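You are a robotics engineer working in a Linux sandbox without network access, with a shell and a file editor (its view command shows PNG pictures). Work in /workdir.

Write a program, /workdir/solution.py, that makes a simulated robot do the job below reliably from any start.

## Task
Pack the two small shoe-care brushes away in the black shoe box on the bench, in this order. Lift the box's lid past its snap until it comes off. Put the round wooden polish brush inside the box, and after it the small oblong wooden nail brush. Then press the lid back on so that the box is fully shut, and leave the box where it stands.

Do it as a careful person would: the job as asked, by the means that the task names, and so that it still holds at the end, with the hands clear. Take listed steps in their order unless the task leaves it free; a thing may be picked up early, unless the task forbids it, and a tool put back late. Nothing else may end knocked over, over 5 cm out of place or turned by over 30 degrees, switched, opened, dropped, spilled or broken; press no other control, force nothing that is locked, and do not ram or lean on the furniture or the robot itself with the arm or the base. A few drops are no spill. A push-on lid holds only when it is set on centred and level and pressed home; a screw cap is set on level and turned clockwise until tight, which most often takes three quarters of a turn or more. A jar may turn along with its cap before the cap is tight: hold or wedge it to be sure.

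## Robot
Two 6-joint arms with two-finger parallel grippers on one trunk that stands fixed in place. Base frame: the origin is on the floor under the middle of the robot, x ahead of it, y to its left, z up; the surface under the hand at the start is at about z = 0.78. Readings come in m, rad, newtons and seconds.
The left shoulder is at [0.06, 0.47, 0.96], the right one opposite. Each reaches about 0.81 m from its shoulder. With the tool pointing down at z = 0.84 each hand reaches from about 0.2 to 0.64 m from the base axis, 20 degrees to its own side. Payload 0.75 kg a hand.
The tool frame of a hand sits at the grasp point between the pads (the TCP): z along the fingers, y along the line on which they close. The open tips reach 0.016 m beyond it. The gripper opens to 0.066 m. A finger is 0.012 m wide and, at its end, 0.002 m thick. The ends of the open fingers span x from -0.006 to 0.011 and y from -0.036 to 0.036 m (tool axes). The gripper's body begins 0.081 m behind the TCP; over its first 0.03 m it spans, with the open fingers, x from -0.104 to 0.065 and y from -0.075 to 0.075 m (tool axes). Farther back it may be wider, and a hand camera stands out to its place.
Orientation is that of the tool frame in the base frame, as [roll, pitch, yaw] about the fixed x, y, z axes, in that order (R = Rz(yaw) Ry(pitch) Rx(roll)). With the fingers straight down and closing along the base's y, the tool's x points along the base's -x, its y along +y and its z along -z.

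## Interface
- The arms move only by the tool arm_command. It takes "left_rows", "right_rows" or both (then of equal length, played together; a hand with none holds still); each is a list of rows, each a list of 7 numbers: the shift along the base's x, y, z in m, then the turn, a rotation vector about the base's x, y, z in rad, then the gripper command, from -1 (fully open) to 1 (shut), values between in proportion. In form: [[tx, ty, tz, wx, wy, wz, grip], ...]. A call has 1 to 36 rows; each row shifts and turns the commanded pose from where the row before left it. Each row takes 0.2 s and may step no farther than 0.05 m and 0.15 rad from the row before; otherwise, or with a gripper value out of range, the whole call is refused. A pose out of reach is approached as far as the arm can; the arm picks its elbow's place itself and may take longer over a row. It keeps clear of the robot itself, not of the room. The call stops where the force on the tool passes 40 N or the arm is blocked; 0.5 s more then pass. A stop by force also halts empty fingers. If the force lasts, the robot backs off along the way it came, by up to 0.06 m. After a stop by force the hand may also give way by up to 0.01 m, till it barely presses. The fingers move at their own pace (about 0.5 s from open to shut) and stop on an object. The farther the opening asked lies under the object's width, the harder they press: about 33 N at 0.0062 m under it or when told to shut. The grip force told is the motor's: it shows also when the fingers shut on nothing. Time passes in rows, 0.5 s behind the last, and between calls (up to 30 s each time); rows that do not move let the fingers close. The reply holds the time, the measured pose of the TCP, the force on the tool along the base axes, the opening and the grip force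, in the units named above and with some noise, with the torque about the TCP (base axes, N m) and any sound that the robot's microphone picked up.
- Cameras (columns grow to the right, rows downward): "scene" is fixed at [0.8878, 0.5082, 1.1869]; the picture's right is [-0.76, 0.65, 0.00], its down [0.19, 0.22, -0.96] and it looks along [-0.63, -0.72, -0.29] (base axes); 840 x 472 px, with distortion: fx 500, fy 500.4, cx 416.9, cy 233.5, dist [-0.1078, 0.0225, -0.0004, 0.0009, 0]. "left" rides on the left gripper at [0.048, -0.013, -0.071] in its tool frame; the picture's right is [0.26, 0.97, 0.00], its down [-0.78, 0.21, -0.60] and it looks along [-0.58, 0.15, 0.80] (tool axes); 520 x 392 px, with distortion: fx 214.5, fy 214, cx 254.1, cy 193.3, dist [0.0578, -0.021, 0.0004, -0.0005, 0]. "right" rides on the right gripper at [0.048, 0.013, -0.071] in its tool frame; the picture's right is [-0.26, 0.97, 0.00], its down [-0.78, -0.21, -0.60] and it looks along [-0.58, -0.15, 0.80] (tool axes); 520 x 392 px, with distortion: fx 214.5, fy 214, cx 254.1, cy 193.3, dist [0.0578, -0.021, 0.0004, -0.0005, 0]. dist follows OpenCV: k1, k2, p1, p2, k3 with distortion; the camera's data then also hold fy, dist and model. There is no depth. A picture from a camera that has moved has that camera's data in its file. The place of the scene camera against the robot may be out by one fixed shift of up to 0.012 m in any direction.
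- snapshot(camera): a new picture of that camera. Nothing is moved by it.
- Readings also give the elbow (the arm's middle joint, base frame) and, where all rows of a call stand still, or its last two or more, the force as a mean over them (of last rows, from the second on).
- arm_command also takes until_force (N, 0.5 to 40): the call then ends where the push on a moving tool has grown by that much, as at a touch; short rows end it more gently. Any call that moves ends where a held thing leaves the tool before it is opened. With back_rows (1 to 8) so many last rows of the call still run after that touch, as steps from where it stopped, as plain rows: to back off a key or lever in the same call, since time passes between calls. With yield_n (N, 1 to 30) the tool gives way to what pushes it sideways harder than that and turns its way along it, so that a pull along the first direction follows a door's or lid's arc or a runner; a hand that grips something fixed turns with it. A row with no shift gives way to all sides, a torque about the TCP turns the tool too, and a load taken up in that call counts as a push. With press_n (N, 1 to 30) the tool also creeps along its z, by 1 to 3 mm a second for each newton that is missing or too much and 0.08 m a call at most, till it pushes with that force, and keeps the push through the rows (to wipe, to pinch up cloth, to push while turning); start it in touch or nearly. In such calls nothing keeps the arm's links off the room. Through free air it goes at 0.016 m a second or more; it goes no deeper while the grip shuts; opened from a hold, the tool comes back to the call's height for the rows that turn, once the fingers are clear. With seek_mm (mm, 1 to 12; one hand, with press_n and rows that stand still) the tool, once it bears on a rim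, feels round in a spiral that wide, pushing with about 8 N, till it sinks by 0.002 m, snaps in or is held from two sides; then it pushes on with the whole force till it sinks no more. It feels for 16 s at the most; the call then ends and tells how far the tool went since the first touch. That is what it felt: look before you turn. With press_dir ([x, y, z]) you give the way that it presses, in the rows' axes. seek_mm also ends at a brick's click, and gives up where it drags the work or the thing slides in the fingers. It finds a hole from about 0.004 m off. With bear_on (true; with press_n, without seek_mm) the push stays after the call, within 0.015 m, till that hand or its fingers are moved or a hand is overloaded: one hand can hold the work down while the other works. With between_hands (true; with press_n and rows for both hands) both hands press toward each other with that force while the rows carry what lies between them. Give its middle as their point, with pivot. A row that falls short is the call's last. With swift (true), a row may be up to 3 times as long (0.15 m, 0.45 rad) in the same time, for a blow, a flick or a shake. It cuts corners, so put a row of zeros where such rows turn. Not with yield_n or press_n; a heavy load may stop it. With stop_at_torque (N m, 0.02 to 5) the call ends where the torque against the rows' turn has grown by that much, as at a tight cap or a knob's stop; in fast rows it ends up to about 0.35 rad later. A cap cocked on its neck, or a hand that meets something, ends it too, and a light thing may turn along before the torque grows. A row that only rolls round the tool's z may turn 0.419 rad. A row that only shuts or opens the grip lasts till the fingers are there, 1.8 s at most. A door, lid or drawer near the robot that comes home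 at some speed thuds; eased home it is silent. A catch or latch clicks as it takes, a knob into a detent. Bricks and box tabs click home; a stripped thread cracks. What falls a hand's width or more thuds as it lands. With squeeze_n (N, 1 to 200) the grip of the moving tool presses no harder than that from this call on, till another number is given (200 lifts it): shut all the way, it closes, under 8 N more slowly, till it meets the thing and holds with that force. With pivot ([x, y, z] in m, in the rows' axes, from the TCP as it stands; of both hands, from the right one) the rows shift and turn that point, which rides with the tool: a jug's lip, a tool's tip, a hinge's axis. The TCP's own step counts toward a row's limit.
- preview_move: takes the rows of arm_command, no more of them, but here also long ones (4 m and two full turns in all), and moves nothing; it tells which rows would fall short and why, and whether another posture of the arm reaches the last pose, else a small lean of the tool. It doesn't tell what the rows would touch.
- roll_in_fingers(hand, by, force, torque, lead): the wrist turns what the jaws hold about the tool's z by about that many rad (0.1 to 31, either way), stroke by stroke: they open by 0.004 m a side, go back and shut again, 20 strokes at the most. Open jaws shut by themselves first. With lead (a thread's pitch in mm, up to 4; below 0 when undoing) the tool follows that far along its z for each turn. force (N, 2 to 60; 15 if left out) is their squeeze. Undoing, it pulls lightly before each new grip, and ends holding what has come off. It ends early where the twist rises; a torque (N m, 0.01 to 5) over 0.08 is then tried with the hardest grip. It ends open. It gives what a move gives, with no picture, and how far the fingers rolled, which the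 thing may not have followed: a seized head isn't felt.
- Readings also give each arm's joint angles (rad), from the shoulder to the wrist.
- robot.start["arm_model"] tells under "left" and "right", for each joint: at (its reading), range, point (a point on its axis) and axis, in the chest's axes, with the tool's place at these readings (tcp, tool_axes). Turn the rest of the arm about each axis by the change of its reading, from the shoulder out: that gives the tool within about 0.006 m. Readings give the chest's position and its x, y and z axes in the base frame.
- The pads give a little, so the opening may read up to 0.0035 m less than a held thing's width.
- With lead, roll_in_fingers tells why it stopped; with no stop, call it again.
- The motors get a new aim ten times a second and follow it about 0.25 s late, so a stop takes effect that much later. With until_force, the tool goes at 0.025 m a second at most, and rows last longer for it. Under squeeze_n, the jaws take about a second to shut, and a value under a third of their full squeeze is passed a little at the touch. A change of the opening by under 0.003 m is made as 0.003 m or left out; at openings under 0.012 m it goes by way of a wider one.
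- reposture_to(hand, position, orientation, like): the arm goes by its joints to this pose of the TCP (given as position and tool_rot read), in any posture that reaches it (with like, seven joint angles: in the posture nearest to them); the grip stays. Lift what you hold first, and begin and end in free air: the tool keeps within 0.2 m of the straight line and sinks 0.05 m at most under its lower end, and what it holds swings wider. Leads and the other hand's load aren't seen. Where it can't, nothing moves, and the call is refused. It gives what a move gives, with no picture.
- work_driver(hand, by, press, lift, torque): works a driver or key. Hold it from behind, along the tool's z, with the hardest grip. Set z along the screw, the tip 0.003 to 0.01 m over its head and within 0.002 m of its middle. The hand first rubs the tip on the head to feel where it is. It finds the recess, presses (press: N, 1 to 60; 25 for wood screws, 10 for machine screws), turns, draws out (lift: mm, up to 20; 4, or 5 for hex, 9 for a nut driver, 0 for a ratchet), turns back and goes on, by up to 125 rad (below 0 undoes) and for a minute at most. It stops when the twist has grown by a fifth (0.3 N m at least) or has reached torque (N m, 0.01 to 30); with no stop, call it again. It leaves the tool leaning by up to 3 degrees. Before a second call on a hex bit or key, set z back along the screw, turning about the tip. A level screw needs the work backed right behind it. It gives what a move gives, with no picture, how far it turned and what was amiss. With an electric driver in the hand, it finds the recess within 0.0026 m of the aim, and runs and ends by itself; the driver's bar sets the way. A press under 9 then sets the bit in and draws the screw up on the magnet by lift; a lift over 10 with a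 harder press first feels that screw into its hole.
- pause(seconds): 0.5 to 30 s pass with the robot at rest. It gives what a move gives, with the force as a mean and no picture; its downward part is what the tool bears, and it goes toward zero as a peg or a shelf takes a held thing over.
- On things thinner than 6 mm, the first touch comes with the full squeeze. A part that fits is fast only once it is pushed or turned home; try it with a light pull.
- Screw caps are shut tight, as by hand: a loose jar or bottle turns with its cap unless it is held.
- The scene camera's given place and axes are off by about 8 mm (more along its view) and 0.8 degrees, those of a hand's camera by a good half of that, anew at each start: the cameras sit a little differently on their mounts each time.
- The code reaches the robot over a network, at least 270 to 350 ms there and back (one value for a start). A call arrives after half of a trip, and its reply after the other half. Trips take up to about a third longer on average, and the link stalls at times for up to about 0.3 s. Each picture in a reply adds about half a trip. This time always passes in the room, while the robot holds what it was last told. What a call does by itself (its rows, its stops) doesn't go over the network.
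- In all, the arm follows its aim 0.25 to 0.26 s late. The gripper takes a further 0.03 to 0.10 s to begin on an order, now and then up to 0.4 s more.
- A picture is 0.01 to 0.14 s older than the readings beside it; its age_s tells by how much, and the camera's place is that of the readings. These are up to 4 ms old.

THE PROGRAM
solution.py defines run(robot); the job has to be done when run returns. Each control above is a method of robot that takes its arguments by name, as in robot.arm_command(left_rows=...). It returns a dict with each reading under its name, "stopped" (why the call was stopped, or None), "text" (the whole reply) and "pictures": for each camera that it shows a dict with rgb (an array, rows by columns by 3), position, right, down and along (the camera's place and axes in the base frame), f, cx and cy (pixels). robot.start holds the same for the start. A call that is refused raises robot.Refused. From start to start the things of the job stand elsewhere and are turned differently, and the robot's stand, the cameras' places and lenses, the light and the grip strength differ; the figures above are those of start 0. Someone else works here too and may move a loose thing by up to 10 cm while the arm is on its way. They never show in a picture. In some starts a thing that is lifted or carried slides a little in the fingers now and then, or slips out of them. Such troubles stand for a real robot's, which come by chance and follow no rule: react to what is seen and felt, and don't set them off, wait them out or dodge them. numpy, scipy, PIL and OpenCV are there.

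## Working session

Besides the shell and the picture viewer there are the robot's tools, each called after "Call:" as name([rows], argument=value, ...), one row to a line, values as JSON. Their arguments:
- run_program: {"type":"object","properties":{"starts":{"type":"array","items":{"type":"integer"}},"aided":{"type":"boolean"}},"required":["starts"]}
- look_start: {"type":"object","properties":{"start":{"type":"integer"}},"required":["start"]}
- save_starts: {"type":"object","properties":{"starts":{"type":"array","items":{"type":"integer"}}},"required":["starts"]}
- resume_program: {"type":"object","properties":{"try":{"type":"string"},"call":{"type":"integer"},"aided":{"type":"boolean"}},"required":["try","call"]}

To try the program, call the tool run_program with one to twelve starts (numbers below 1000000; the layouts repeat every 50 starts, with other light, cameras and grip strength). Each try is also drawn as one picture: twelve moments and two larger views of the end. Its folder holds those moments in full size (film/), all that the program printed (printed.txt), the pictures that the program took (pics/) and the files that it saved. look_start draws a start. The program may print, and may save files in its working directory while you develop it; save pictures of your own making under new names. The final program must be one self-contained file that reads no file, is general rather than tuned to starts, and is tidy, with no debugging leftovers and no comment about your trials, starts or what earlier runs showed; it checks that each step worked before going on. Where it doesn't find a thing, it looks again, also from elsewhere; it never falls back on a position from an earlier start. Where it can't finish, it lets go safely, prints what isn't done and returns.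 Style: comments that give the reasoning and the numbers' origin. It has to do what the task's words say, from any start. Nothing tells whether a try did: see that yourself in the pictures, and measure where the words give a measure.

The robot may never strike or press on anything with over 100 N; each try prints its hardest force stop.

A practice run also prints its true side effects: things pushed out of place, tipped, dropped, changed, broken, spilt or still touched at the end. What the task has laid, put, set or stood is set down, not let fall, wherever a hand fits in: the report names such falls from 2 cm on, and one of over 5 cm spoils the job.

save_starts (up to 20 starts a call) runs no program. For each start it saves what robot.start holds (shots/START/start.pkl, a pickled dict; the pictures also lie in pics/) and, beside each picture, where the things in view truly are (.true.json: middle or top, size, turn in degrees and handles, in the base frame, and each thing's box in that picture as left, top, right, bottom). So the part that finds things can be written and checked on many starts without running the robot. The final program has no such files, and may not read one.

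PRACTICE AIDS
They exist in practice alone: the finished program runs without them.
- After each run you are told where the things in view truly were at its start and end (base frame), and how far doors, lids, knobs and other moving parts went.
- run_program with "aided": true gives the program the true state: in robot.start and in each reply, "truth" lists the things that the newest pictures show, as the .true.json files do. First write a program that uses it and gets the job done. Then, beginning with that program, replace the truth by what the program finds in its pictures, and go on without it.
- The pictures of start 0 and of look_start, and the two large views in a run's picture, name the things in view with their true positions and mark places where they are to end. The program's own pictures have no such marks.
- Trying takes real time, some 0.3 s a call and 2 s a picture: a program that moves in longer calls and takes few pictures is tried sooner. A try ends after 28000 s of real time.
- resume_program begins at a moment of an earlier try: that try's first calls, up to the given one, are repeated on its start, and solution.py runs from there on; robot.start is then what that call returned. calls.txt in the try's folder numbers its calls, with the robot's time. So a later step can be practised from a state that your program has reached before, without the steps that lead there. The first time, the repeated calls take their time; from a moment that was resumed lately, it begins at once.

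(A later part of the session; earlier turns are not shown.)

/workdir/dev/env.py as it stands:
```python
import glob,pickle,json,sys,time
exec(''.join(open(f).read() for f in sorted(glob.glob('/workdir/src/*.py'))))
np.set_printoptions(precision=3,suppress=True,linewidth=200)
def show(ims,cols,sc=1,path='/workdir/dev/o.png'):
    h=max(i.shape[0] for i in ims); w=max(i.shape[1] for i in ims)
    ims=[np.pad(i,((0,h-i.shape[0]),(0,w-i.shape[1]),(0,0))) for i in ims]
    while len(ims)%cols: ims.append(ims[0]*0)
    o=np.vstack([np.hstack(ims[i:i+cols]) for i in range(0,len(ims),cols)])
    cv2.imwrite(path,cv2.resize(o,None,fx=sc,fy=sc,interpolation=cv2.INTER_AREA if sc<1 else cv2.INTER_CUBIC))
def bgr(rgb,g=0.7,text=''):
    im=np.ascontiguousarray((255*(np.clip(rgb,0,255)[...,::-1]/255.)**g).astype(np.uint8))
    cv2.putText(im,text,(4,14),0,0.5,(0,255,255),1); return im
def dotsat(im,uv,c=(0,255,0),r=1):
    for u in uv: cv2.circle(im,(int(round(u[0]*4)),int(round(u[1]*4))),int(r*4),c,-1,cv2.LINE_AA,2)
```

```bash
cd /workdir; cat src/c_view.py src/g_eyes.py
```

```text
# ---------------------------------------------------------------- pictures

def camera_frame(picture):
    axes = np.array([picture["right"], picture["down"], picture["along"]]).T
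    return Pose(picture["position"], exp(log(axes)))


class View:
    """A picture, taken by a camera (x right, y down, z along) that is mounted on a frame."""

    def __init__(self, picture, pose, mount=Pose()):
        self.pose, self.mount = pose, mount
        self.K = np.array([[picture["f"], 0, picture["cx"]],
                           [0, picture.get("fy", picture["f"]), picture["cy"]], [0, 0, 1]], float)
        self.dist = np.array(picture.get("dist", np.zeros(5)), float)
        self.rgb = cv2.GaussianBlur(picture["rgb"].astype(np.float32), (0, 0), 0.8)
        self.free = np.ones(self.rgb.shape[:2], np.uint8)      # 0 where the fingers are
        # Bench and card are brown, 30 levels or more redder than blue even in shadow, and the
        # room's walls are bright; the box and the fingers are colourless and dark.
        red, green, blue = np.moveaxis(self.rgb, -1, 0)
        self.brown = np.clip((red - blue - 8) / (0.15 * red + 35), 0, 1)
        self.light = (self.brown + np.clip((self.rgb.max(-1) - 30) / 160, 0, 1)) / 2
        self.hue = (green - blue) / np.maximum(red - blue, 1)      # 0 is red, 1 yellow

    @property
    def camera(self):
        return self.pose * self.mount

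    def pixels(self, points):
        x, y, z = np.moveaxis(self.camera.inverse().at(points), -1, 0)
        x, y = x / np.maximum(z, 1e-3), y / np.maximum(z, 1e-3)
        k1, k2, p1, p2, k3 = self.dist
        r2 = np.minimum(x * x + y * y, 2.6)     # past the picture's corners the polynomial folds back
        k = 1 + r2 * (k1 + r2 * (k2 + r2 * k3))
        dx, dy = np.clip(x, -2, 2), np.clip(y, -2, 2)
        bent = np.stack([x * k + 2 * p1 * dx * dy + p2 * (r2 + 2 * dx * dx),
                         y * k + p1 * (r2 + 2 * dy * dy) + 2 * p2 * dx * dy], -1)
        return np.clip(bent * np.diag(self.K)[:2] + self.K[:2, 2], -3000, 3000)

    def on_level(self, pixels, z):
        """The points at height z that these pixels show."""
        flat = cv2.undistortPoints(np.array(pixels, float).reshape(-1, 1, 2), self.K, self.dist)[:, 0]
        rays = np.c_[flat, np.ones(len(flat))] @ self.camera.R.T
        return self.camera.p + rays * (z - self.camera.p[2]) / np.minimum(rays[:, 2:], -0.05)

    def sample(self, image, points):
        """Values of an image at an array of points, and where they are in free view."""
        u, v = np.moveaxis(self.pixels(points).astype(np.float32), -1, 0)
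        seen = cv2.remap(self.free, u, v, cv2.INTER_NEAREST, borderValue=0) > 0
        return cv2.remap(image, u, v, cv2.INTER_LINEAR, borderMode=cv2.BORDER_REPLICATE), seen

    def cover(self, block, margin):
        """Take a block's outline, and a margin of pixels round it, out of the free view."""
        points = np.concatenate([np.linspace(*block.corners[[a, b]], 12) for a, b, *_ in EDGES])
        ahead = (points - self.camera.p) @ self.camera.R[:, 2] > 0.004
        if ahead.any():
            hull = cv2.convexHull(self.pixels(points[ahead]).astype(np.int32))
            cv2.fillConvexPoly(self.free, hull, 0)
            cv2.polylines(self.free, [hull], True, 0, 2 * margin)


# Corner 4i+2j+k of a block lies on side i, j, k of its three axes; face 2a+s is side s of axis a.
SIDES = np.array([[i >> 2 & 1, i >> 1 & 1, i & 1] for i in range(8)])
FACES = [np.flatnonzero(SIDES[:, face // 2] == face % 2) for face in range(6)]
EDGES = [(*np.intersect1d(FACES[f], FACES[g]), f, g) for f in range(6) for g in range(f // 2 * 2 + 2, 6)]
BOTTOM = 4


class Block:
    """A convex body with six flat faces. All edges but the bottom ones are rounded by `radius`."""

    def __init__(self, corners, radius=0.0):
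        self.corners, self.radius = np.array(corners), radius
        self.middle = self.corners.mean(0)
        a, b, c, d = self.corners[FACES].transpose(1, 0, 2)
        normals = units(np.cross(d - a, c - b))
        self.normals = normals * np.sign(dots(normals, a - self.middle))[:, None]
        self.levels = dots(self.normals, a)

    def hides(self, points, eye):
        """Whether the lines of sight to these points pass through the block."""
        rate = (points - eye) @ self.normals.T
        at = (self.levels - self.normals @ eye) / np.where(np.abs(rate) < 1e-9, 1e-9, rate)
        return np.where(rate < 0, at, 0).max(-1) < np.where(rate >= 0, at, 1).min(-1).clip(None, 1)

    def outline(self, eye, spacing):
        """Points of the outline seen from `eye`, about `spacing` rad apart, and their way out."""
        facing = self.normals @ eye > self.levels
        points, outs = [np.zeros((0, 3))], [np.zeros((0, 3))]
        for a, b, f, g in EDGES:
            if facing[f] != facing[g]:
                a, b = self.corners[[a, b]]
                line = np.linspace(a, b, 100)
                angle = np.cumsum(np.linalg.norm(np.diff(units(line - eye), axis=0), axis=1))
                line = line[np.searchsorted(angle, np.arange(spacing / 2, angle[-1] - spacing / 4, spacing))]
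                out = units(np.cross(b - a, line - eye))
                out *= np.sign(out @ (self.normals[f] + self.normals[g]))[:, None]
                rounding = self.radius * (BOTTOM not in (f, g))
                points.append(line + rounding * (out - self.normals[f] - self.normals[g]))
                outs.append(out)
        return np.concatenate(points), np.concatenate(outs)


def cuboid(size, middle=(0, 0, 0)):
    return (SIDES - 0.5) * size + middle


class Thing:
    """A black thing: blocks fixed in a frame, each given as (corners, radius)."""

    def __init__(self, pose, *parts):
        self.pose, self.parts = pose, parts

    def blocks(self):
        return [Block(self.pose.at(corners), radius) for corners, radius in self.parts]


def edge_strengths(view, things, reach):
    """Search across the things' outlines, `reach` pixels to either side, for dark-to-light edges.

    Returns for each outline point its thing, the point, its way out scaled to pixels a metre,
    the edge's strength at each offset, and whether the point itself is in free view.
    """
    eye, focal = view.camera.p, view.K[0, 0]
    blocks = [(thing, block) for thing in things for block in thing.blocks()]
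    owners, points, outs = [], [], []
    for thing, block in blocks:
        own, out = block.outline(eye, 6 / focal)
        # Against another black block an outline does not show.
        beside = eye + 50 * (units(own - eye) + out * 2.5 / focal)
        shows = np.ones(len(own), bool)
        for _, other in blocks:
            if other is not block:
                shows &= ~other.hides(own, eye) & ~other.hides(beside, eye)
        owners += [thing] * shows.sum()
        points.append(own[shows])
        outs.append(out[shows])
    points, outs = np.concatenate(points), np.concatenate(outs)
    if not len(points):
        return [], points, outs, np.zeros((0, 2 * reach + 1)), np.zeros(0, bool)
    metres = np.linalg.norm(points - eye, axis=1, keepdims=True) / focal
    offsets = np.arange(-reach - 3, reach + 4)[:, None]
    values, seen = view.sample(np.dstack([view.light, view.hue, view.brown]),
                               points[:, None] + offsets * (outs * metres)[:, None])
    means = np.moveaxis(values[:, :-2] + values[:, 1:-1] + values[:, 2:], -1, 0) / 3
    (light_in, hue_in, brown_in), (light_out, hue_out, brown_out) = means[..., :-4], means[..., 4:]
    black = (light_out - light_in) * np.clip(2 - 3 * light_in, 0, 1)
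    # Where the open box shows its inside, yellow card meets the redder bench: 0.2 less in hue.
    card = np.minimum(1.5 * (hue_in - hue_out), 0.4) * (np.minimum(brown_in, brown_out) > 0.4)
    seen = seen[:, :-6] & seen[:, 6:]
    strength = np.maximum(black, card) * seen
    return owners, points, outs / metres, strength.clip(0), seen[:, reach]


def best_shift(rates, strengths, state, reach, random):
    """The change of state that puts most of the outline on edges.

    Far from the answer the nearest edge is often the wrong one, so many states are tried at
    once, narrowing in on the best. Only changes that move the outline visibly are tried.
    """
    _, sizes, ways = np.linalg.svd(rates / np.sqrt(len(rates)), full_matrices=False)
    ways = ways[:max(1, np.sum(sizes > 0.5))]
    mean = np.zeros(len(ways))
    root = np.diag(np.minimum(1.3, 0.45 * reach / sizes[:len(ways)]))
    for width in reach * np.array([0.16, 0.12, 0.09, 0.07, 0.05]):
        soft = cv2.dilate(strengths.clip(0, 0.3).astype(np.float32), np.ones((1, int(width) | 1)))
        soft = np.pad(gaussian_filter1d(soft, width / 2, axis=1), ((0, 0), (1, 1)))
        tries = mean + random.standard_normal((2000, len(ways))) @ root
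        at = np.rint(tries @ ways @ rates.T).astype(int).clip(-reach - 1, reach + 1) + reach + 1
        total = tries @ ways + state
        best = tries[np.argsort(0.1 * dots(total, total) - soft[np.arange(len(rates)), at].sum(1))[:80]]
        mean = best.mean(0)
        root = 1.2 * np.linalg.cholesky(np.atleast_2d(np.cov(best.T)) + 1e-6 * np.eye(len(ways))).T
    return mean @ ways


Fit = namedtuple("Fit", "state covariance hits shares")


def fit_outlines(views, things, movers):
    """Shift and turn views and things until the outlines lie on the pictures' edges.

    `movers` gives for each view or thing that may move a matrix that makes its shift and turn
    out of a common state, whose parts are expected to be 0 +- 1. The result holds for each
    thing the number of outline points on an edge, and their share of those in free view.
    """
    starts = {mover: mover.pose for mover in movers}
    size = len(next(iter(movers.values())).T)
    state, information = np.zeros(size), np.eye(size)
    random = np.random.default_rng(0)
    for reach in (50, 20, 6, 3, 3):
        owners, rates, strengths, seen = [], [], [], []
        for view in views:
            own, points, outs, strength, free = edge_strengths(view, things, reach)
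            rate = np.zeros((len(own), size))
            for mover, matrix in movers.items():
                sign = np.array([(mover is owner) - (mover is view) for owner in own])
                rate += np.c_[outs, np.cross(points - mover.pose.p, outs)] @ matrix * sign[:, None]
            owners += own
            rates.append(rate)
            strengths.append(strength)
            seen.append(free)
        rates, strengths, seen = map(np.concatenate, (rates, strengths, seen))
        useful = strengths.max(1) > 0.05
        if useful.sum() < 3:
            return Fit(state, np.eye(size), dict.fromkeys(things, 0), dict.fromkeys(things, 0.0))
        if reach > 10:
            step = best_shift(rates[useful], strengths[useful], state, reach, random)
        else:
            at = strengths.argmax(1).clip(1, 2 * reach - 1)
            before, peak, after = (strengths[np.arange(len(at)), at + k] for k in (-1, 0, 1))
            offset = at - reach + (before - after) / np.minimum(2 * (before + after - 2 * peak), -1e-3)
            found = (peak > 0.1) & (peak >= before) & (peak >= after)
            step = np.zeros(size)
            for _ in range(5):
                # Neighbouring points share their errors, so each counts as 2 pixels uncertain.
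                weight = found / (1 + ((offset - rates @ step) * 3 / reach) ** 2) / 2 ** 2
                information = (rates.T * weight) @ rates + np.eye(size)
                step = np.linalg.solve(information, (rates.T * weight) @ offset - state)
        state = state + step
        for mover, matrix in movers.items():
            mover.pose = starts[mover].plus(matrix @ state)
    on_edge = found & (np.abs(offset - rates @ step) < 1.5)
    own = {thing: np.array([owner is thing for owner in owners]) for thing in things}
    hits = {thing: int(np.sum(on_edge & own[thing])) for thing in things}
    shares = {thing: hits[thing] / max(np.sum((seen | on_edge) & own[thing]), 1) for thing in things}
    return Fit(state, np.linalg.inv(information), hits, shares)


# ---------------------------------------------------------------- keeping track by the hand cameras

Shot = namedtuple("Shot", "arm picture reading J opening other")


class Sight(namedtuple("Sight", "box lid offsets covariance hits shares")):
    """The box and the lid as fitted to some shots; hits and shares are for the two in turn."""

    def fits(self, k, hits):
        # Shadows and the label hide up to a third of an outline; a wrong fit covers under half.
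        return self.hits[k] >= hits and self.shares[k] > 0.55

    @property
    def merit(self):
        return np.dot(self.hits, self.shares)


class Eyes:
    """Where the box and the hands truly are: a Kalman filter fed with the box's outline.

    Its state is the error of each joint's reading (left, right) and the box's x, y and yaw.
    """

    def __init__(self, body):
        self.body = body
        pictures = body.robot.start["pictures"]
        self.given = {arm: arm.reading.inverse() * camera_frame(pictures[arm.side]) for arm in body.arms}
        self.mounts = dict(self.given)
        self.slots = dict(zip(body.arms, (slice(0, 6), slice(6, 12))))
        self.last_q = {arm: arm.q for arm in body.arms}
        self.box = None
        # Joint errors of 1.5 degrees make up the hands' stated error of 2 to 6 degrees.
        self.covariance = np.diag(np.r_[np.full(12, np.radians(1.5)), 0.03, 0.03, 0.2] ** 2)

    def shoot(self, arm, picture=None):
        picture = picture or self.body.robot.snapshot(camera=arm.side)["pictures"][arm.side]
        # Play and sag make the joints' errors wander as the posture changes.
        wander = min(0.002 + 0.02 * np.abs(arm.q - self.last_q[arm]).max(), 0.012)
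        self.covariance[self.slots[arm], self.slots[arm]] += wander ** 2 * np.eye(6)
        self.last_q[arm] = arm.q
        other = next(other for other in self.body.arms if other is not arm)
        return Shot(arm, picture, camera_frame(picture) * self.given[arm].inverse(), arm.J, arm.opening,
                    (other.pose, other.opening))

    def box_may_have_moved(self, shift, yaw):
        self.covariance[12:, 12:] += np.diag([shift, shift, yaw]) ** 2

    def view(self, shot):
        view = View(shot.picture, shot.reading.plus(shot.J @ shot.arm.offset), self.mounts[shot.arm])
        other_pose, other_opening = shot.other
        for piece in (0, 1):
            for corners, _ in finger_parts(shot.opening, piece):
                view.cover(Block(view.pose.at(corners)), 3)
            for corners, _ in finger_parts(other_opening, piece):
                view.cover(Block(other_pose.at(corners)), 6)
        for corners in HAND:
            view.cover(Block(other_pose.at(corners)), 6)
        if shot.arm is self.body.left and shot.arm.load:
            view.cover(Block(view.pose.at(BRUSH_IN_HAND)), 3)
        return view

    def fit_mount(self, shots):
        """Find a camera's true place on its hand from where it sees the open finger tips."""
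        arm = shots[0].arm
        views = [View(shot.picture, self.given[arm]) for shot in shots]
        fingers = Thing(Pose(), *finger_parts(shots[0].opening, 0))
        # The stated errors: some 4 mm, more along the view, and half a degree.
        root = np.kron(np.eye(2), self.given[arm].R) * [0.004, 0.004, 0.007, 0.007, 0.007, 0.007]
        fit = fit_outlines(views, [fingers], dict.fromkeys(views, root))
        self.mounts[arm] = views[0].camera
        # A third of the model's outline lies across the fingers, and dark things hide more.
        return fit.shares[fingers] > 0.35

    def sight(self, shots, box=None, lid=None, spread=(0.002, 0.02)):
        """Fit the box and the lid to the shots, without believing the result yet.

        The lid is in the right hand if that holds something, else at `lid`, else on its seat;
        `spread` tells by what shift and turn it may be off. The result has it where the
        argument had it: in the hand's frame or in the base frame.
        """
        right = self.body.right
        root = np.pad(np.linalg.cholesky(self.covariance), ((0, 0), (0, 6)))
        views = [self.view(shot) for shot in shots]
        movers = {view: shot.J @ root[self.slots[shot.arm]] for view, shot in zip(views, shots)}
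        things = [Thing(box or self.box, *([BOX_PART] if lid or right.load else SHUT_PARTS))]
        movers[things[0]] = np.eye(6)[:, [0, 1, 5]] @ root[12:]
        loose = np.c_[np.zeros((6, 15)), np.diag(np.repeat(spread, 3))]
        if right.load:
            # A held lid turns about the fingers.
            things.append(Thing(right.pose, (right.load.at(LID_PART[0]), LID_PART[1])))
            movers[things[1]] = loose + right.J @ root[self.slots[right]]
        elif lid:
            things.append(Thing(lid, LID_PART))
            movers[things[1]] = loose
        fit = fit_outlines(views, things, movers)
        offsets = {arm: arm.offset + (root @ fit.state)[slot] for arm, slot in self.slots.items()}
        if right.load:
            lid = right.reading.plus(right.J @ offsets[right]).inverse() * things[1].pose * right.load
        elif lid:
            lid = things[1].pose
        return Sight(things[0].pose, lid, offsets, root @ fit.covariance @ root.T,
                     [fit.hits[thing] for thing in things], [fit.shares[thing] for thing in things])

    def believe(self, sight):
        self.box, self.covariance = sight.box, sight.covariance
        for arm, offset in sight.offsets.items():
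            arm.offset = offset

    def look(self, shots, **lid):
        """Take over a sight in which the box's outline fits, and return it; else return None."""
        sight = self.sight(shots, **lid)
        if not sight.fits(0, 10):
            return None
        self.believe(sight)
        return sight

    def find_box(self, shots, guesses):
        """Fit the box afresh from each guess, and believe the best if it is good."""
        self.covariance[12:], self.covariance[:, 12:] = 0, 0
        self.box_may_have_moved(0.02, 0.12)
        best = max((self.sight(shots, guess) for guess in guesses), key=lambda sight: sight.merit)
        if best.hits[0] < 35 or best.shares[0] < 0.7:
            return False
        self.believe(best)
        return True

    def guess_box(self, shots):
        """Places on the whole bench that look like the shut box: colourless, with brown all round."""
        x, y, yaw = np.mgrid[0.3:0.75:0.015, -0.45:0.45:0.015, -90:90:10].reshape(3, -1)
        inside = np.mgrid[-0.8:0.81:0.8, -0.84:0.85:0.42].reshape(2, -1).T * LID[:2] / 2
        sides = np.array([(1, 0)] * 5 + [(-1, 0)] * 5 + [(0, 1)] * 3 + [(0, -1)] * 3)
        along = np.r_[np.tile(np.linspace(-0.8, 0.8, 5), 2), np.tile([-0.7, 0, 0.7], 2)]
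        outside = sides * (LID[:2] / 2 + 0.025) + np.abs(sides[:, ::-1]) * along[:, None] * LID[:2] / 2

        def turned(flat):
            return (flat @ [1, 1j]) * np.exp(1j * np.radians(yaw))[:, None]

        def placed(flat, z):
            spots = turned(flat) + (x + 1j * y)[:, None]
            return np.stack(np.broadcast_arrays(spots.real, spots.imag, z), -1)

        score = np.zeros(len(x))
        for view in map(self.view, shots):
            # Before a side that faces the camera the bench shows at its foot, else behind its top.
            to_eye = view.camera.p[:2] @ [1, 1j] - (x + 1j * y)[:, None] - turned(outside)
            z = np.where((to_eye * turned(sides).conj()).real > 0, BENCH, BENCH + BOX[2])
            for points, sign in ((placed(inside, BENCH + BOX[2]), -1), (placed(outside, z), 1)):
                for k in range(0, len(x), 20000):
                    brown, seen = view.sample(view.brown, points[k:k + 20000])
                    # A point that disagrees tells more than one that agrees.
                    score[k:k + 20000] += np.sum(seen * (np.minimum(sign * (brown - 0.5), 0.4) * 2.5 - 0.4), 1)
        guesses = []
        for _ in range(6):
            k = score.argmax()
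            guesses.append(Pose([x[k], y[k], BENCH], turn(Z, yaw[k])))
            score[(np.hypot(x - x[k], y - y[k]) < 0.04) & (np.abs(yaw - yaw[k]) < 25)] = -np.inf
        return guesses
```

```bash
cd /workdir; cat src/e_brush.py src/f_plan.py dev/wrap.py dev/replay.py
```

```text
# ---------------------------------------------------------------- finding the brushes

def rings(profile, stretch=(0.0, 0.0)):
    """Points on rings (height, radius), each pulled apart by `stretch` into a rounded oblong."""
    angles = (np.arange(16) + 0.5) * np.pi / 8
    ways = np.c_[np.cos(angles), np.sin(angles)]
    return np.concatenate([np.c_[ways * radius + np.sign(ways) * stretch, np.full(16, z)] for z, radius in profile])


class Brush:
    """A brush: convex pieces of wood, its bristles, its long axis, and the ways it can rest.

    Each way is given as a tilt, the points at which it can then be gripped, and its width there.
    """

    def __init__(self, name, wood, bristles, axis, ways):
        self.name, self.wood, self.bristles, self.axis = name, wood, bristles, axis
        self.points = np.concatenate([*wood, bristles])
        self.middle = np.array([0, 0, self.points[:, 2].max() / 2])
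        self.rests = [Rest(Pose(-R @ self.middle * [1, 1, 0] - Z * (self.points @ R[2]).min(), R), grips, width)
                      for R, grips, width in ways]


Rest = namedtuple("Rest", "pose grips width")
ROUND = Brush("round polish brush",
              [rings([(0.019, 0.022), (0.027, 0.022), (0.032, 0.0115)]),
               rings([(0.036, 0.0115), (0.052, 0.0165), (0.061, 0.011)])],
              rings([(0.0, 0.020), (0.019, 0.019)]), Z,
              [(np.eye(3), [(0, 0, 0.049)], 0.033), (turn(Y, 95), [(0.003, 0, 0.022)], 0.044)])
NAIL = Brush("nail brush",
             [rings([(0.016, 0.009), (0.019, 0.010), (0.031, 0.010), (0.034, 0.007)], (0.0375, 0.008))],
             rings([(0.0, 0.005), (0.015, 0.005)], (0.034, 0.008)), X,
             [(turn(X, roll), [(x, 0, z) for x in (0, -0.015, 0.015, -0.028, 0.028)], 0.036)
              for roll, z in ((0, 0.024), (90, 0.017), (180, 0.022))])


def woodiness(view):
    """How much each pixel looks like the brushes' wood (0 to 1), and where the bench shows.

    That wood is yellower than the bench by 0.08 or more in hue, against a grain of 0.015. The
    bench's own hue drifts with brightness and saturation, and a little from plank to plank.
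    """
    red, green, blue = np.moveaxis(view.rgb, -1, 0)
    brown = (red - blue > 14 + 0.07 * red) & (red + 4 > green) & (green > blue) & (view.free > 0)
    if brown.sum() < 3000:
        return np.zeros(brown.shape, np.float32), brown
    # The floor is yellowish too, but greyer than wood that is not overexposed.
    saturation = 1 - blue / (red + 1)
    brown &= (saturation > 0.62 * np.percentile(saturation[brown], 60)) | (red > 235)
    hue = view.hue
    terms = [np.clip(term, *np.percentile(term[brown], [4, 96])) for term in (green / 255, saturation)]
    terms = np.stack([np.ones_like(hue), *terms], -1)
    A, b = terms[brown][::11], hue[brown][::11]
    miss = b - np.median(b)
    for _ in range(4):
        weight = 1 / (1 + (miss / 0.03) ** 2)
        drift = np.linalg.lstsq(A * weight[:, None], b * weight, rcond=None)[0]
        miss = b - A @ drift
    yellow = (hue - terms @ drift).astype(np.float32)
    plain = (brown & (np.abs(yellow) < 0.04)).astype(np.float32)
    yellow -= cv2.GaussianBlur(yellow * plain, (0, 0), 20) / (cv2.GaussianBlur(plain, (0, 0), 20) + 0.05)
    return cv2.GaussianBlur(np.clip(yellow / 0.08, 0, 1) * brown, (0, 0), 0.7), brown & (yellow < 0.05)


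def silhouette(view, brush, pose):
    """Masks of the brush's wood and of its bristles, as far as the wood leaves them in view."""
    wood, bristles = np.zeros((2, *view.free.shape), np.uint8)
    pieces = [(piece, 1) for piece in brush.wood] + [(brush.bristles, 0)]
    # From the far piece to the near one, so that each covers what lies behind it.
    for piece, is_wood in sorted(pieces, key=lambda it: -np.linalg.norm(pose.at(it[0].mean(0)) - view.camera.p)):
        corners = cv2.convexHull(np.rint(view.pixels(pose.at(piece)) * 16).astype(np.int32))
        cv2.fillConvexPoly(wood, corners, is_wood, shift=4)
        cv2.fillConvexPoly(bristles, corners, 1 - is_wood, shift=4)
    return wood, bristles


def total(image, mask):
    return cv2.mean(image, mask)[0] * cv2.countNonZero(mask)


def climb(score, start, steps):
    """Coordinate search for the best score, with ever shorter steps."""
    at, best = np.array(start, float), score(start)
    for shrink in (1, 2, 4, 8):
        for _ in range(6):
            before = best
            for step in np.vstack([np.diag(steps), -np.diag(steps)]) / shrink:
                value = score(at + step)
                if value > best:
                    at, best = at + step, value
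            if best == before:
                break
    return best, at


Find = namedtuple("Find", "brush rest pose contrast visible")


def middle_of(find):
    return find.pose.at(find.brush.middle)


def find_brushes(view, allowed):
    """Fit both brushes, in each resting pose, to every yellow patch at an allowed place."""
    wood, bench = woodiness(view)
    # The knot in the knob leaves a hole in its patch.
    patches = cv2.morphologyEx((wood > 0.55).astype(np.uint8), cv2.MORPH_OPEN, np.ones((3, 3)))
    patches = cv2.findContours(patches, cv2.RETR_EXTERNAL, cv2.CHAIN_APPROX_NONE)[0]
    wood = np.maximum(wood, cv2.drawContours(np.zeros_like(wood), patches, -1, 0.7, cv2.FILLED))
    # A pixel speaks for wood, or for black bristles, when it is about half way to looking so.
    for_wood, for_bristles = (wood - 0.45) * view.free, (0.6 - view.brown) * view.free
    finds = []
    for patch in sorted(patches, key=cv2.contourArea, reverse=True)[:12]:
        spots = view.on_level(patch[:, 0], BENCH + 0.03)
        if not (2e-4 < cv2.contourArea(spots[:, :2].astype(np.float32)) < 9e-3 and allowed(spots.mean(0))):
            continue
        # One patch may be both brushes, so look at what the first fit leaves over.
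        for _ in range(2):
            left_over = for_wood[patch[:, 0, 1], patch[:, 0, 0]] > 0
            if left_over.mean() < 0.25:
                break
            fits = []
            for brush in (ROUND, NAIL):
                for k, rest in enumerate(brush.rests):
                    def pose(at, rest=rest):
                        return Pose([at[0], at[1], BENCH], turn(Z, at[2])) * rest.pose

                    def score(at, brush=brush):
                        return sum(map(total, (for_wood, for_bristles), silhouette(view, brush, pose(at))))

                    start = max(([*spots[left_over].mean(0)[:2], yaw] for yaw in range(0, 360, 20)), key=score)
                    best, at = climb(score, start, [0.006, 0.006, 10])
                    # A brush stands on its bristles unless another pose fits clearly better.
                    fits.append((best * (0.88 if k else 1), brush, rest, pose(at)))
            _, brush, rest, pose = max(fits, key=lambda fit: fit[0])
            own, bristles = silhouette(view, brush, pose)
            size = int(np.sqrt(own.sum()) / 10) + 1
            grown = [cv2.dilate(own | bristles, np.ones((2 * k + 1, 2 * k + 1))) for k in (size, 3 * size)]
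            around = (grown[1] - grown[0]) & view.free
            contrast = cv2.mean(wood, own & view.free)[0] - cv2.mean(wood, around)[0]
            visible = view.sample(wood, pose.at(np.concatenate(brush.wood))[None])[1].mean()
            # A shoe's insole is as yellow, but has no bench round it.
            if contrast > 0.3 and cv2.mean(bench.astype(np.uint8), around)[0] > 0.4:
                finds.append(Find(brush, rest, pose, contrast, visible))
            for_wood[grown[0] > 0] = 0
    return finds


# ---------------------------------------------------------------- where to grip and to set down

PAD = np.array([0.004, 0, 0.007])           # the part of the finger pads that grips a brush
WALL = 0.003                                # thickness of the box's walls and floor


def hand_points(opening):
    """Points about 9 mm apart on the hand's surface."""
    points = []
    for corners in HAND + [part[0] for piece in (0, 1) for part in finger_parts(opening, piece)]:
        steps = [np.linspace(0, 1, int(np.linalg.norm(corners[0] - corners[k]) / 0.009) + 2) for k in (4, 2, 1)]
        shares = np.stack(np.meshgrid(*steps), -1).reshape(-1, 1, 3)
        shares = shares[((shares == 0) | (shares == 1)).any((1, 2))]
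        points.append(np.where(SIDES, shares, 1 - shares).prod(-1) @ corners)
    return np.concatenate(points)


class Ground:
    """A height map of the bench with the open box, and with posts (x, y, radius, top) for the rest."""
    CELL = 0.002
    CORNER = np.array([0.0, -0.5])

    def __init__(self, box, posts):
        self.box, self.grown = box, {}
        xy = np.moveaxis(np.mgrid[:450, :550], 0, -1) * self.CELL + self.CORNER
        beyond = (np.abs((xy - box.p[:2]) @ box.R[:2, :2]) - BOX[:2] / 2).max(-1)
        self.heights = np.where(beyond > 0, 0, np.where(beyond < -WALL, WALL, BOX[2])).astype(np.float32)
        for x, y, radius, top in posts:
            i, j = np.rint(([x, y] - self.CORNER) / self.CELL).astype(int)
            post = cv2.circle(np.zeros_like(self.heights), (j, i), int(radius / self.CELL), top - BENCH, -1)
            self.heights = np.maximum(self.heights, post)

    def lowest(self, points, spots, margin):
        """How low a body can come straight down over each spot, keeping `margin` to the sides.

        `points` (..., 3) are the body's, from its origin; `spots` (..., 2) are for that origin.
        """
        if margin not in self.grown:
            disc = cv2.getStructuringElement(cv2.MORPH_ELLIPSE, (2 * round(margin / self.CELL) + 1,) * 2)
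            self.grown[margin] = BENCH + cv2.dilate(self.heights + (self.heights > 0.02) * margin / 2, disc)
        cells = np.rint((points[..., :2] + spots[..., None, :] - self.CORNER) / self.CELL).astype(int)
        i, j = np.moveaxis(cells.clip(0, np.array(self.heights.shape) - 1), -1, 0)
        return (self.grown[margin][i, j] - points[..., 2]).max(-1)


def clutter(view, find):
    """Posts for what is not bench round a brush. None of it is taken to be higher than a shoe."""
    points = np.mgrid[-0.1:0.101:0.01, -0.1:0.101:0.01, 0:1].reshape(3, -1).T + [*middle_of(find)[:2], BENCH]
    own = cv2.dilate(np.maximum(*silhouette(view, find.brush, find.pose)), np.ones((21, 21)))
    brown, seen = view.sample(np.maximum(cv2.blur(view.brown, (5, 5)), own), points[None])
    return [(x, y, 0.006, BENCH + 0.1) for x, y, _ in points[(seen & (brown < 0.15))[0]]]


def posts_for(brush, pose):
    """Posts that cover a brush."""
    points = pose.at(brush.points)
    spine = pose.at(brush.middle + np.outer([-0.03, 0, 0.03], brush.axis))
    return [(x, y, 0.022, points[:, 2].max()) for x, y in np.unique(spine[:, :2].round(3), axis=0)]


def leaning(yaw, forward, sideways):
    return turn(Z, yaw) @ DOWN @ turn(Y, forward) @ turn(X, sideways)


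def rolls_freely(arm, p, R):
    """Whether the hand's roll stays clear of its stop, half a turn from the camera facing the arm."""
    return (p - arm.shoulder)[..., :2] @ unit(R[:2, 0]) < 0.85 * np.linalg.norm((p - arm.shoulder)[..., :2], axis=-1)


class Places:
    """The hand poses over the box that the arm reaches, each as low as the hand itself fits."""

    def __init__(self, arm, ground, opening):
        self.ground = ground
        grid = np.mgrid[-0.06:0.061:0.01, -0.02:0.121:0.01, 0:1].reshape(3, -1).T
        spots, points, found = ground.box.at(grid) + 0.06 * Z, hand_points(opening), []
        for yaw, forward, sideways in itertools.product(range(0, 360, 15), range(-30, 31, 10), (-15, 0, 15)):
            R = leaning(yaw, forward, sideways)
            near = spots[(arm.stretch(spots, R) < REACH - 0.004) & rolls_freely(arm, spots, R)]
            # The spots nearest to the arm's limit lie deepest in the box; more are of no use.
            near = near[np.argsort(-arm.stretch(near, R))[:40]]
            turned = points @ R.T
            for margin in (0.006, 0.012):
                heights = ground.lowest(turned[turned[:, 2] < BOX[2]], near[:, :2], margin)
                penalty = 0.0001 * (abs(forward) + 2 * abs(sideways)) + 0.012 - margin
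                found += [(spot[:2], R, z, margin, penalty) for spot, z in zip(near, heights)]
        found.sort(key=lambda place: place[2] + place[4])
        self.spots, self.R, self.heights, self.margins, self.penalties = map(np.array, zip(*found[:1500]))

    def best(self, brush, held):
        """Cost and hand pose for setting down a brush that lies at `held` in the tool frame.

        The cost is how far its middle sinks when let go (m), plus small charges for awkwardness.
        """
        points = np.swapaxes(self.R @ held.at(brush.points[::3]).T, 1, 2)
        heights = np.maximum(self.heights, self.ground.lowest(points, self.spots, 0.008))
        middles = self.R @ held.at(brush.middle)
        fall = heights + middles[:, 2] - (BENCH + WALL + brush.middle[2])
        tilt = np.degrees(np.arccos(np.clip((self.R @ held.R[:, 2])[:, 2], -1, 1)))
        # The round brush topples when it lands aslant; the nail brush just settles.
        cost = fall.clip(0) + self.penalties + np.minimum(tilt, 45) * (0.0008 if brush is ROUND else 0.00005)
        k = cost.argmin()
        return cost[k], Pose([*self.spots[k], heights[k]], self.R[k])


def best_grip(arm, find, ground, places):
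    """The hand pose that grips a brush clear of everything and lets it be set down best."""
    axis = find.pose.R @ find.brush.axis
    heading = np.degrees(np.arctan2(axis[1], axis[0]))
    yaws = range(0, 360, 20) if abs(axis[2]) > 0.9 else (heading, heading + 180)
    points, options = hand_points(min(find.rest.width + 0.024, FULL_OPENING)), []
    for grip, forward, sideways in itertools.product(find.rest.grips, range(-30, 31, 10), (-12, 0, 12)):
        setting_down = None
        for yaw in yaws:
            R = leaning(yaw, forward, sideways)
            hand = Pose(find.pose.at(grip) - R @ PAD, R)
            # The look before the grip is taken from 0.05 m farther back.
            stretch = max(arm.stretch(hand.p, R), arm.stretch(hand.p + 0.05 * Z, R))
            if stretch > REACH - 0.004 or not rolls_freely(arm, hand.p, R):
                continue
            margins = [m for m in (0.004, 0.01, 0.02) if ground.lowest(points @ R.T, hand.p[:2], m) < hand.p[2]]
            if not margins:
                continue
            if setting_down is None or len(yaws) == 2:
                setting_down = places.best(find.brush, hand.inverse() * find.pose)[0]
            off_middle = np.linalg.norm((find.pose.at(grip) - middle_of(find))[:2])
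            options.append((setting_down + 0.0001 * abs(forward) + 0.0005 * abs(sideways) + 0.15 * off_middle
                            + 0.6 * (0.02 - max(margins)) + 0.2 * max(stretch - 0.57, 0)
                            + 0.001 * np.linalg.norm(log(R @ arm.pose.R.T)), hand))
    return min(options, key=lambda option: option[0])[1] if options else None


# ======== practice-only logging (not part of the final program)
import pickle, traceback, builtins, os, sys
_run, _fit, _find, _sight, _Job, _play = run, fit_outlines, find_brushes, Eyes.sight, Job, Body.play
_log = open('log.txt', 'w'); _S = dict(n=0, truth={}, job=None, rec=[], img=0, t=0)
np.set_printoptions(precision=3, suppress=True, linewidth=220)
def _w(*a): builtins.print(*a, file=_log, flush=True)
_ALL = ('box lid', 'shoe box', 'round polish brush', 'nail brush'); _last = {}
def _tr(names=('box lid', 'shoe box'), changed=False):
    T = _S['truth']; o = ''
    for n in names:
        if n in T:
            t = T[n]; x = ' %s[%.0f %.0f %.0f y%.0f t%.0f %.0f-%.0f]' % (n.split()[-1 if 'box' in n else 0], *(1000 * np.array(t['centre'])), t['yaw'], t['tilt'], *(1000 * np.array(t['foot_top_z'])))
            if not changed or _last.get(n) != x: o += x
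            if changed: _last[n] = x
    return o
def _arms(arms):
    return ' '.join('%s%s F%s o%.1f/%.0f' % (a.side[0].upper(), np.round(a.pose.p * 1000).astype(int), np.round(a.force).astype(int), a.opening * 1000, a.grip_force) for a in arms)
def _where():
    f = sys._getframe(2); names = []
    while f:
        if isinstance(f.f_locals.get('self'), _Job) and f.f_code.co_name not in ('work', 'insist', '<lambda>', '<genexpr>'): names.append(f.f_code.co_name)
        f = f.f_back
    return '<'.join(names[:2])
def print(*a):
    _w('#%d' % _S['n'], '!!', *a); builtins.print('#%d' % _S['n'], str(a[0])[:110])
def _p(self, commands, *a, **k):
    try: _play(self, commands, *a, **k)
    finally: _w('#%d' % _S['n'], '%.0fs' % _S['t'], _where(), _arms(commands), '|', _tr(_ALL, True))
Body.play = _p
class _Robot:
    def __init__(s, r): s._r = r; s.start = r.start; s.Refused = r.Refused; s._note(r.start)
    def _note(s, r):
        for t in r.get('truth') or []: _S['truth'][t['name']] = t
        _S['t'] = r.get('time', _S['t'])
        x = [l for l in r['text'].split('\n') if l and not l.startswith(('left_', 'right_', 'chest', 'time', 'It is shown', 'left joints', 'right joints'))]
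        if x and _S['n'] and 'time' in r: _w('#%d' % _S['n'], '>>', [l[:200] for l in x])
    def __getattr__(s, name):
        def call(**k):
            r = getattr(s._r, name)(**k); _S['n'] += 1; s._note(r); return r
        return call
def _save(im, tag):
    _S['img'] += 1; name = '%03d_%d_%s' % (_S['n'], _S['img'], tag)
    cv2.putText(im, name, (4, 14), 0, 0.5, (0, 255, 255), 1); cv2.imwrite('v' + name + '.jpg', im, [1, 88])
def _bgr(v): return np.ascontiguousarray((255 * (v.rgb[..., ::-1] / 255.) ** .65).astype(np.uint8))
def fit_outlines(views, things, movers):
    f = _fit(views, things, movers); _S['last'] = (views, things)
    if len(things[0].parts) == 2 and things[0].parts[0][0][:, 2].max() < .05: _w('#%d' % _S['n'], '   mount', list(f.hits.values()), np.round(list(f.shares.values()), 2), np.round(f.state, 1))
    return f
def _s(self, shots, *a, **k):
    if _S.get('shots') is not shots:
        _S['rec'].append(dict(n=_S['n'], shots=[s._replace(arm=s.arm.side)._asdict() for s in shots], a=a, k=k, box=self.box, cov=self.covariance.copy(), loads={m.side: m.load for m in self.body.arms},
                          offsets={m.side: m.offset for m in self.body.arms}, mounts={m.side: p for m, p in self.mounts.items()}, truth=dict(_S['truth']), arms={m.side: (m.reading, m.J) for m in self.body.arms}))
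        _S['best'] = -1
    _S['shots'] = shots
    s = _sight(self, shots, *a, **k); views, things = _S['last']
    if s.merit <= _S['best']: return s
    _S['best'] = s.merit
    o = 'box %s y%.1f' % (np.round(s.box.p[:2] * 1000), np.degrees(log(s.box.R)[2]))
    if s.lid is not None:
        h = self.body.right; lid = h.reading.plus(h.J @ s.offsets[h]) * s.lid if h.load else s.lid; rel = (s.box * SHUT).inverse() * lid
        o += ' lid/seat %s %s' % (np.round(rel.p * 1000), np.round(np.degrees(log(rel.R)), 1))
    for sh in shots[-2:]:
        d = sh.J @ (s.offsets[sh.arm] - sh.arm.offset); o += ' d%s %s %.1f' % (sh.arm.side[0], np.round(d[:3] * 1000), np.degrees(np.linalg.norm(d[3:])))
    _w('#%d' % _S['n'], '   sight', s.hits, np.round(s.shares, 2), o, '|', _tr(_ALL, True))
    for v, sh in list(zip(views, shots))[-2:]:
        im = _bgr(v); own, P, _, S, free = edge_strengths(v, things, 3)
        for u, st, fr, ow in zip(v.pixels(P), S, free, own):
            if fr: cv2.circle(im, (int(u[0] * 4), int(u[1] * 4)), 5, ((0, 255, 0) if ow is things[0] else (255, 255, 0)) if st[2:5].max() > .1 and abs(st.argmax() - 3) < 2 else ((0, 0, 255) if ow is things[0] else (255, 0, 255)), -1, cv2.LINE_AA, 2)
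        _save(im, sh.arm.side)
    return s
Eyes.sight = _s
def find_brushes(view, *a, **k):
    F = _find(view, *a, **k); im = _bgr(view); o = ''
    for f in F:
        for m, c in zip(silhouette(view, f.brush, f.pose), ((0, 255, 0), (255, 0, 255))): cv2.drawContours(im, cv2.findContours(m.copy(), 0, 1)[0], -1, c, 1)
        o += ' %s%d %s c%.2f v%.2f' % (f.brush.name[:4], [r is f.rest for r in f.brush.rests].index(True), np.round(middle_of(f)[:2] * 1000), f.contrast, f.visible)
    _w('#%d' % _S['n'], '   brushes', o); _save(im, 'brush'); return F
class Job(_Job):
    def __init__(self, robot):
        super().__init__(robot); _S['job'] = self
def _plain(x):
    if isinstance(x, Pose): return ('Pose', x.p, x.R)
    if isinstance(x, dict): return {k: _plain(v) for k, v in x.items()}
    if isinstance(x, (list, tuple)): return [_plain(v) for v in x]
    return x
def run(robot):
    try: _run(_Robot(robot))
    except Exception:
        _w(traceback.format_exc()); builtins.print('CRASH', traceback.format_exc()[-300:])
    _w('end', _tr(_ALL))
    if KEEP: pickle.dump(_plain(_S['rec']), open('rec.pkl', 'wb'))
KEEP = True
# offline replay of recorded sights:  from dev/env.py namespace
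exec(open('/workdir/dev/env.py').read())
import pickle, types, time
def unplain(x):
    if isinstance(x, (list, tuple)) and len(x) == 3 and isinstance(x[0], str) and x[0] == 'Pose': return Pose(x[1], x[2])
    if isinstance(x, dict): return {k: unplain(v) for k, v in x.items()}
    if isinstance(x, list): return [unplain(v) for v in x]
    return x
def load(run): return unplain(pickle.load(open(f'/workdir/runs/{run}/rec.pkl', 'rb')))
class FA:
    def __init__(s, side): s.side = side
    @property
    def pose(s): return s.reading.plus(s.J @ s.offset)
def rebuild(r):
    arms = {s: FA(s) for s in ('left', 'right')}
    for s, a in arms.items(): a.reading, a.J = r['arms'][s]; a.offset = r['offsets'][s]; a.load = r['loads'][s]
    e = Eyes.__new__(Eyes); e.body = types.SimpleNamespace(arms=tuple(arms.values()), **arms)
    e.mounts = {arms[s]: p for s, p in r['mounts'].items()}; e.slots = {arms['left']: slice(0, 6), arms['right']: slice(6, 12)}
    e.box, e.covariance = r['box'], r['cov'].copy()
    e.given = {}
    shots = [Shot(**{**s, 'arm': arms[s['arm']]}) for s in r['shots']]
    for sh in shots: e.given[sh.arm] = sh.reading.inverse() * camera_frame(sh.picture)
    k = {x: (arms[y] if isinstance(y, str) else y) for x, y in r['k'].items()}
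    return e, shots, k
def overlay(v, things):
    im = np.ascontiguousarray((255 * (v.rgb[..., ::-1] / 255.) ** .65).astype(np.uint8)); own, P, _, S, free = edge_strengths(v, things, 3)
    for u, st, fr, ow in zip(v.pixels(P), S, free, own):
        if fr: cv2.circle(im, (int(u[0] * 4), int(u[1] * 4)), 5, ((0, 255, 0) if ow is things[0] else (255, 255, 0)) if st[2:5].max() > .1 and abs(st.argmax() - 3) < 2 else ((0, 0, 255) if ow is things[0] else (255,0,255)), -1, cv2.LINE_AA, 2)
    return im
def grid(ims, cols):
    ims = list(ims)
    while len(ims) % cols: ims.append(ims[0] * 0)
    cv2.imwrite('/workdir/dev/o.png', np.vstack([np.hstack(ims[i:i + cols]) for i in range(0, len(ims), cols)]))
```

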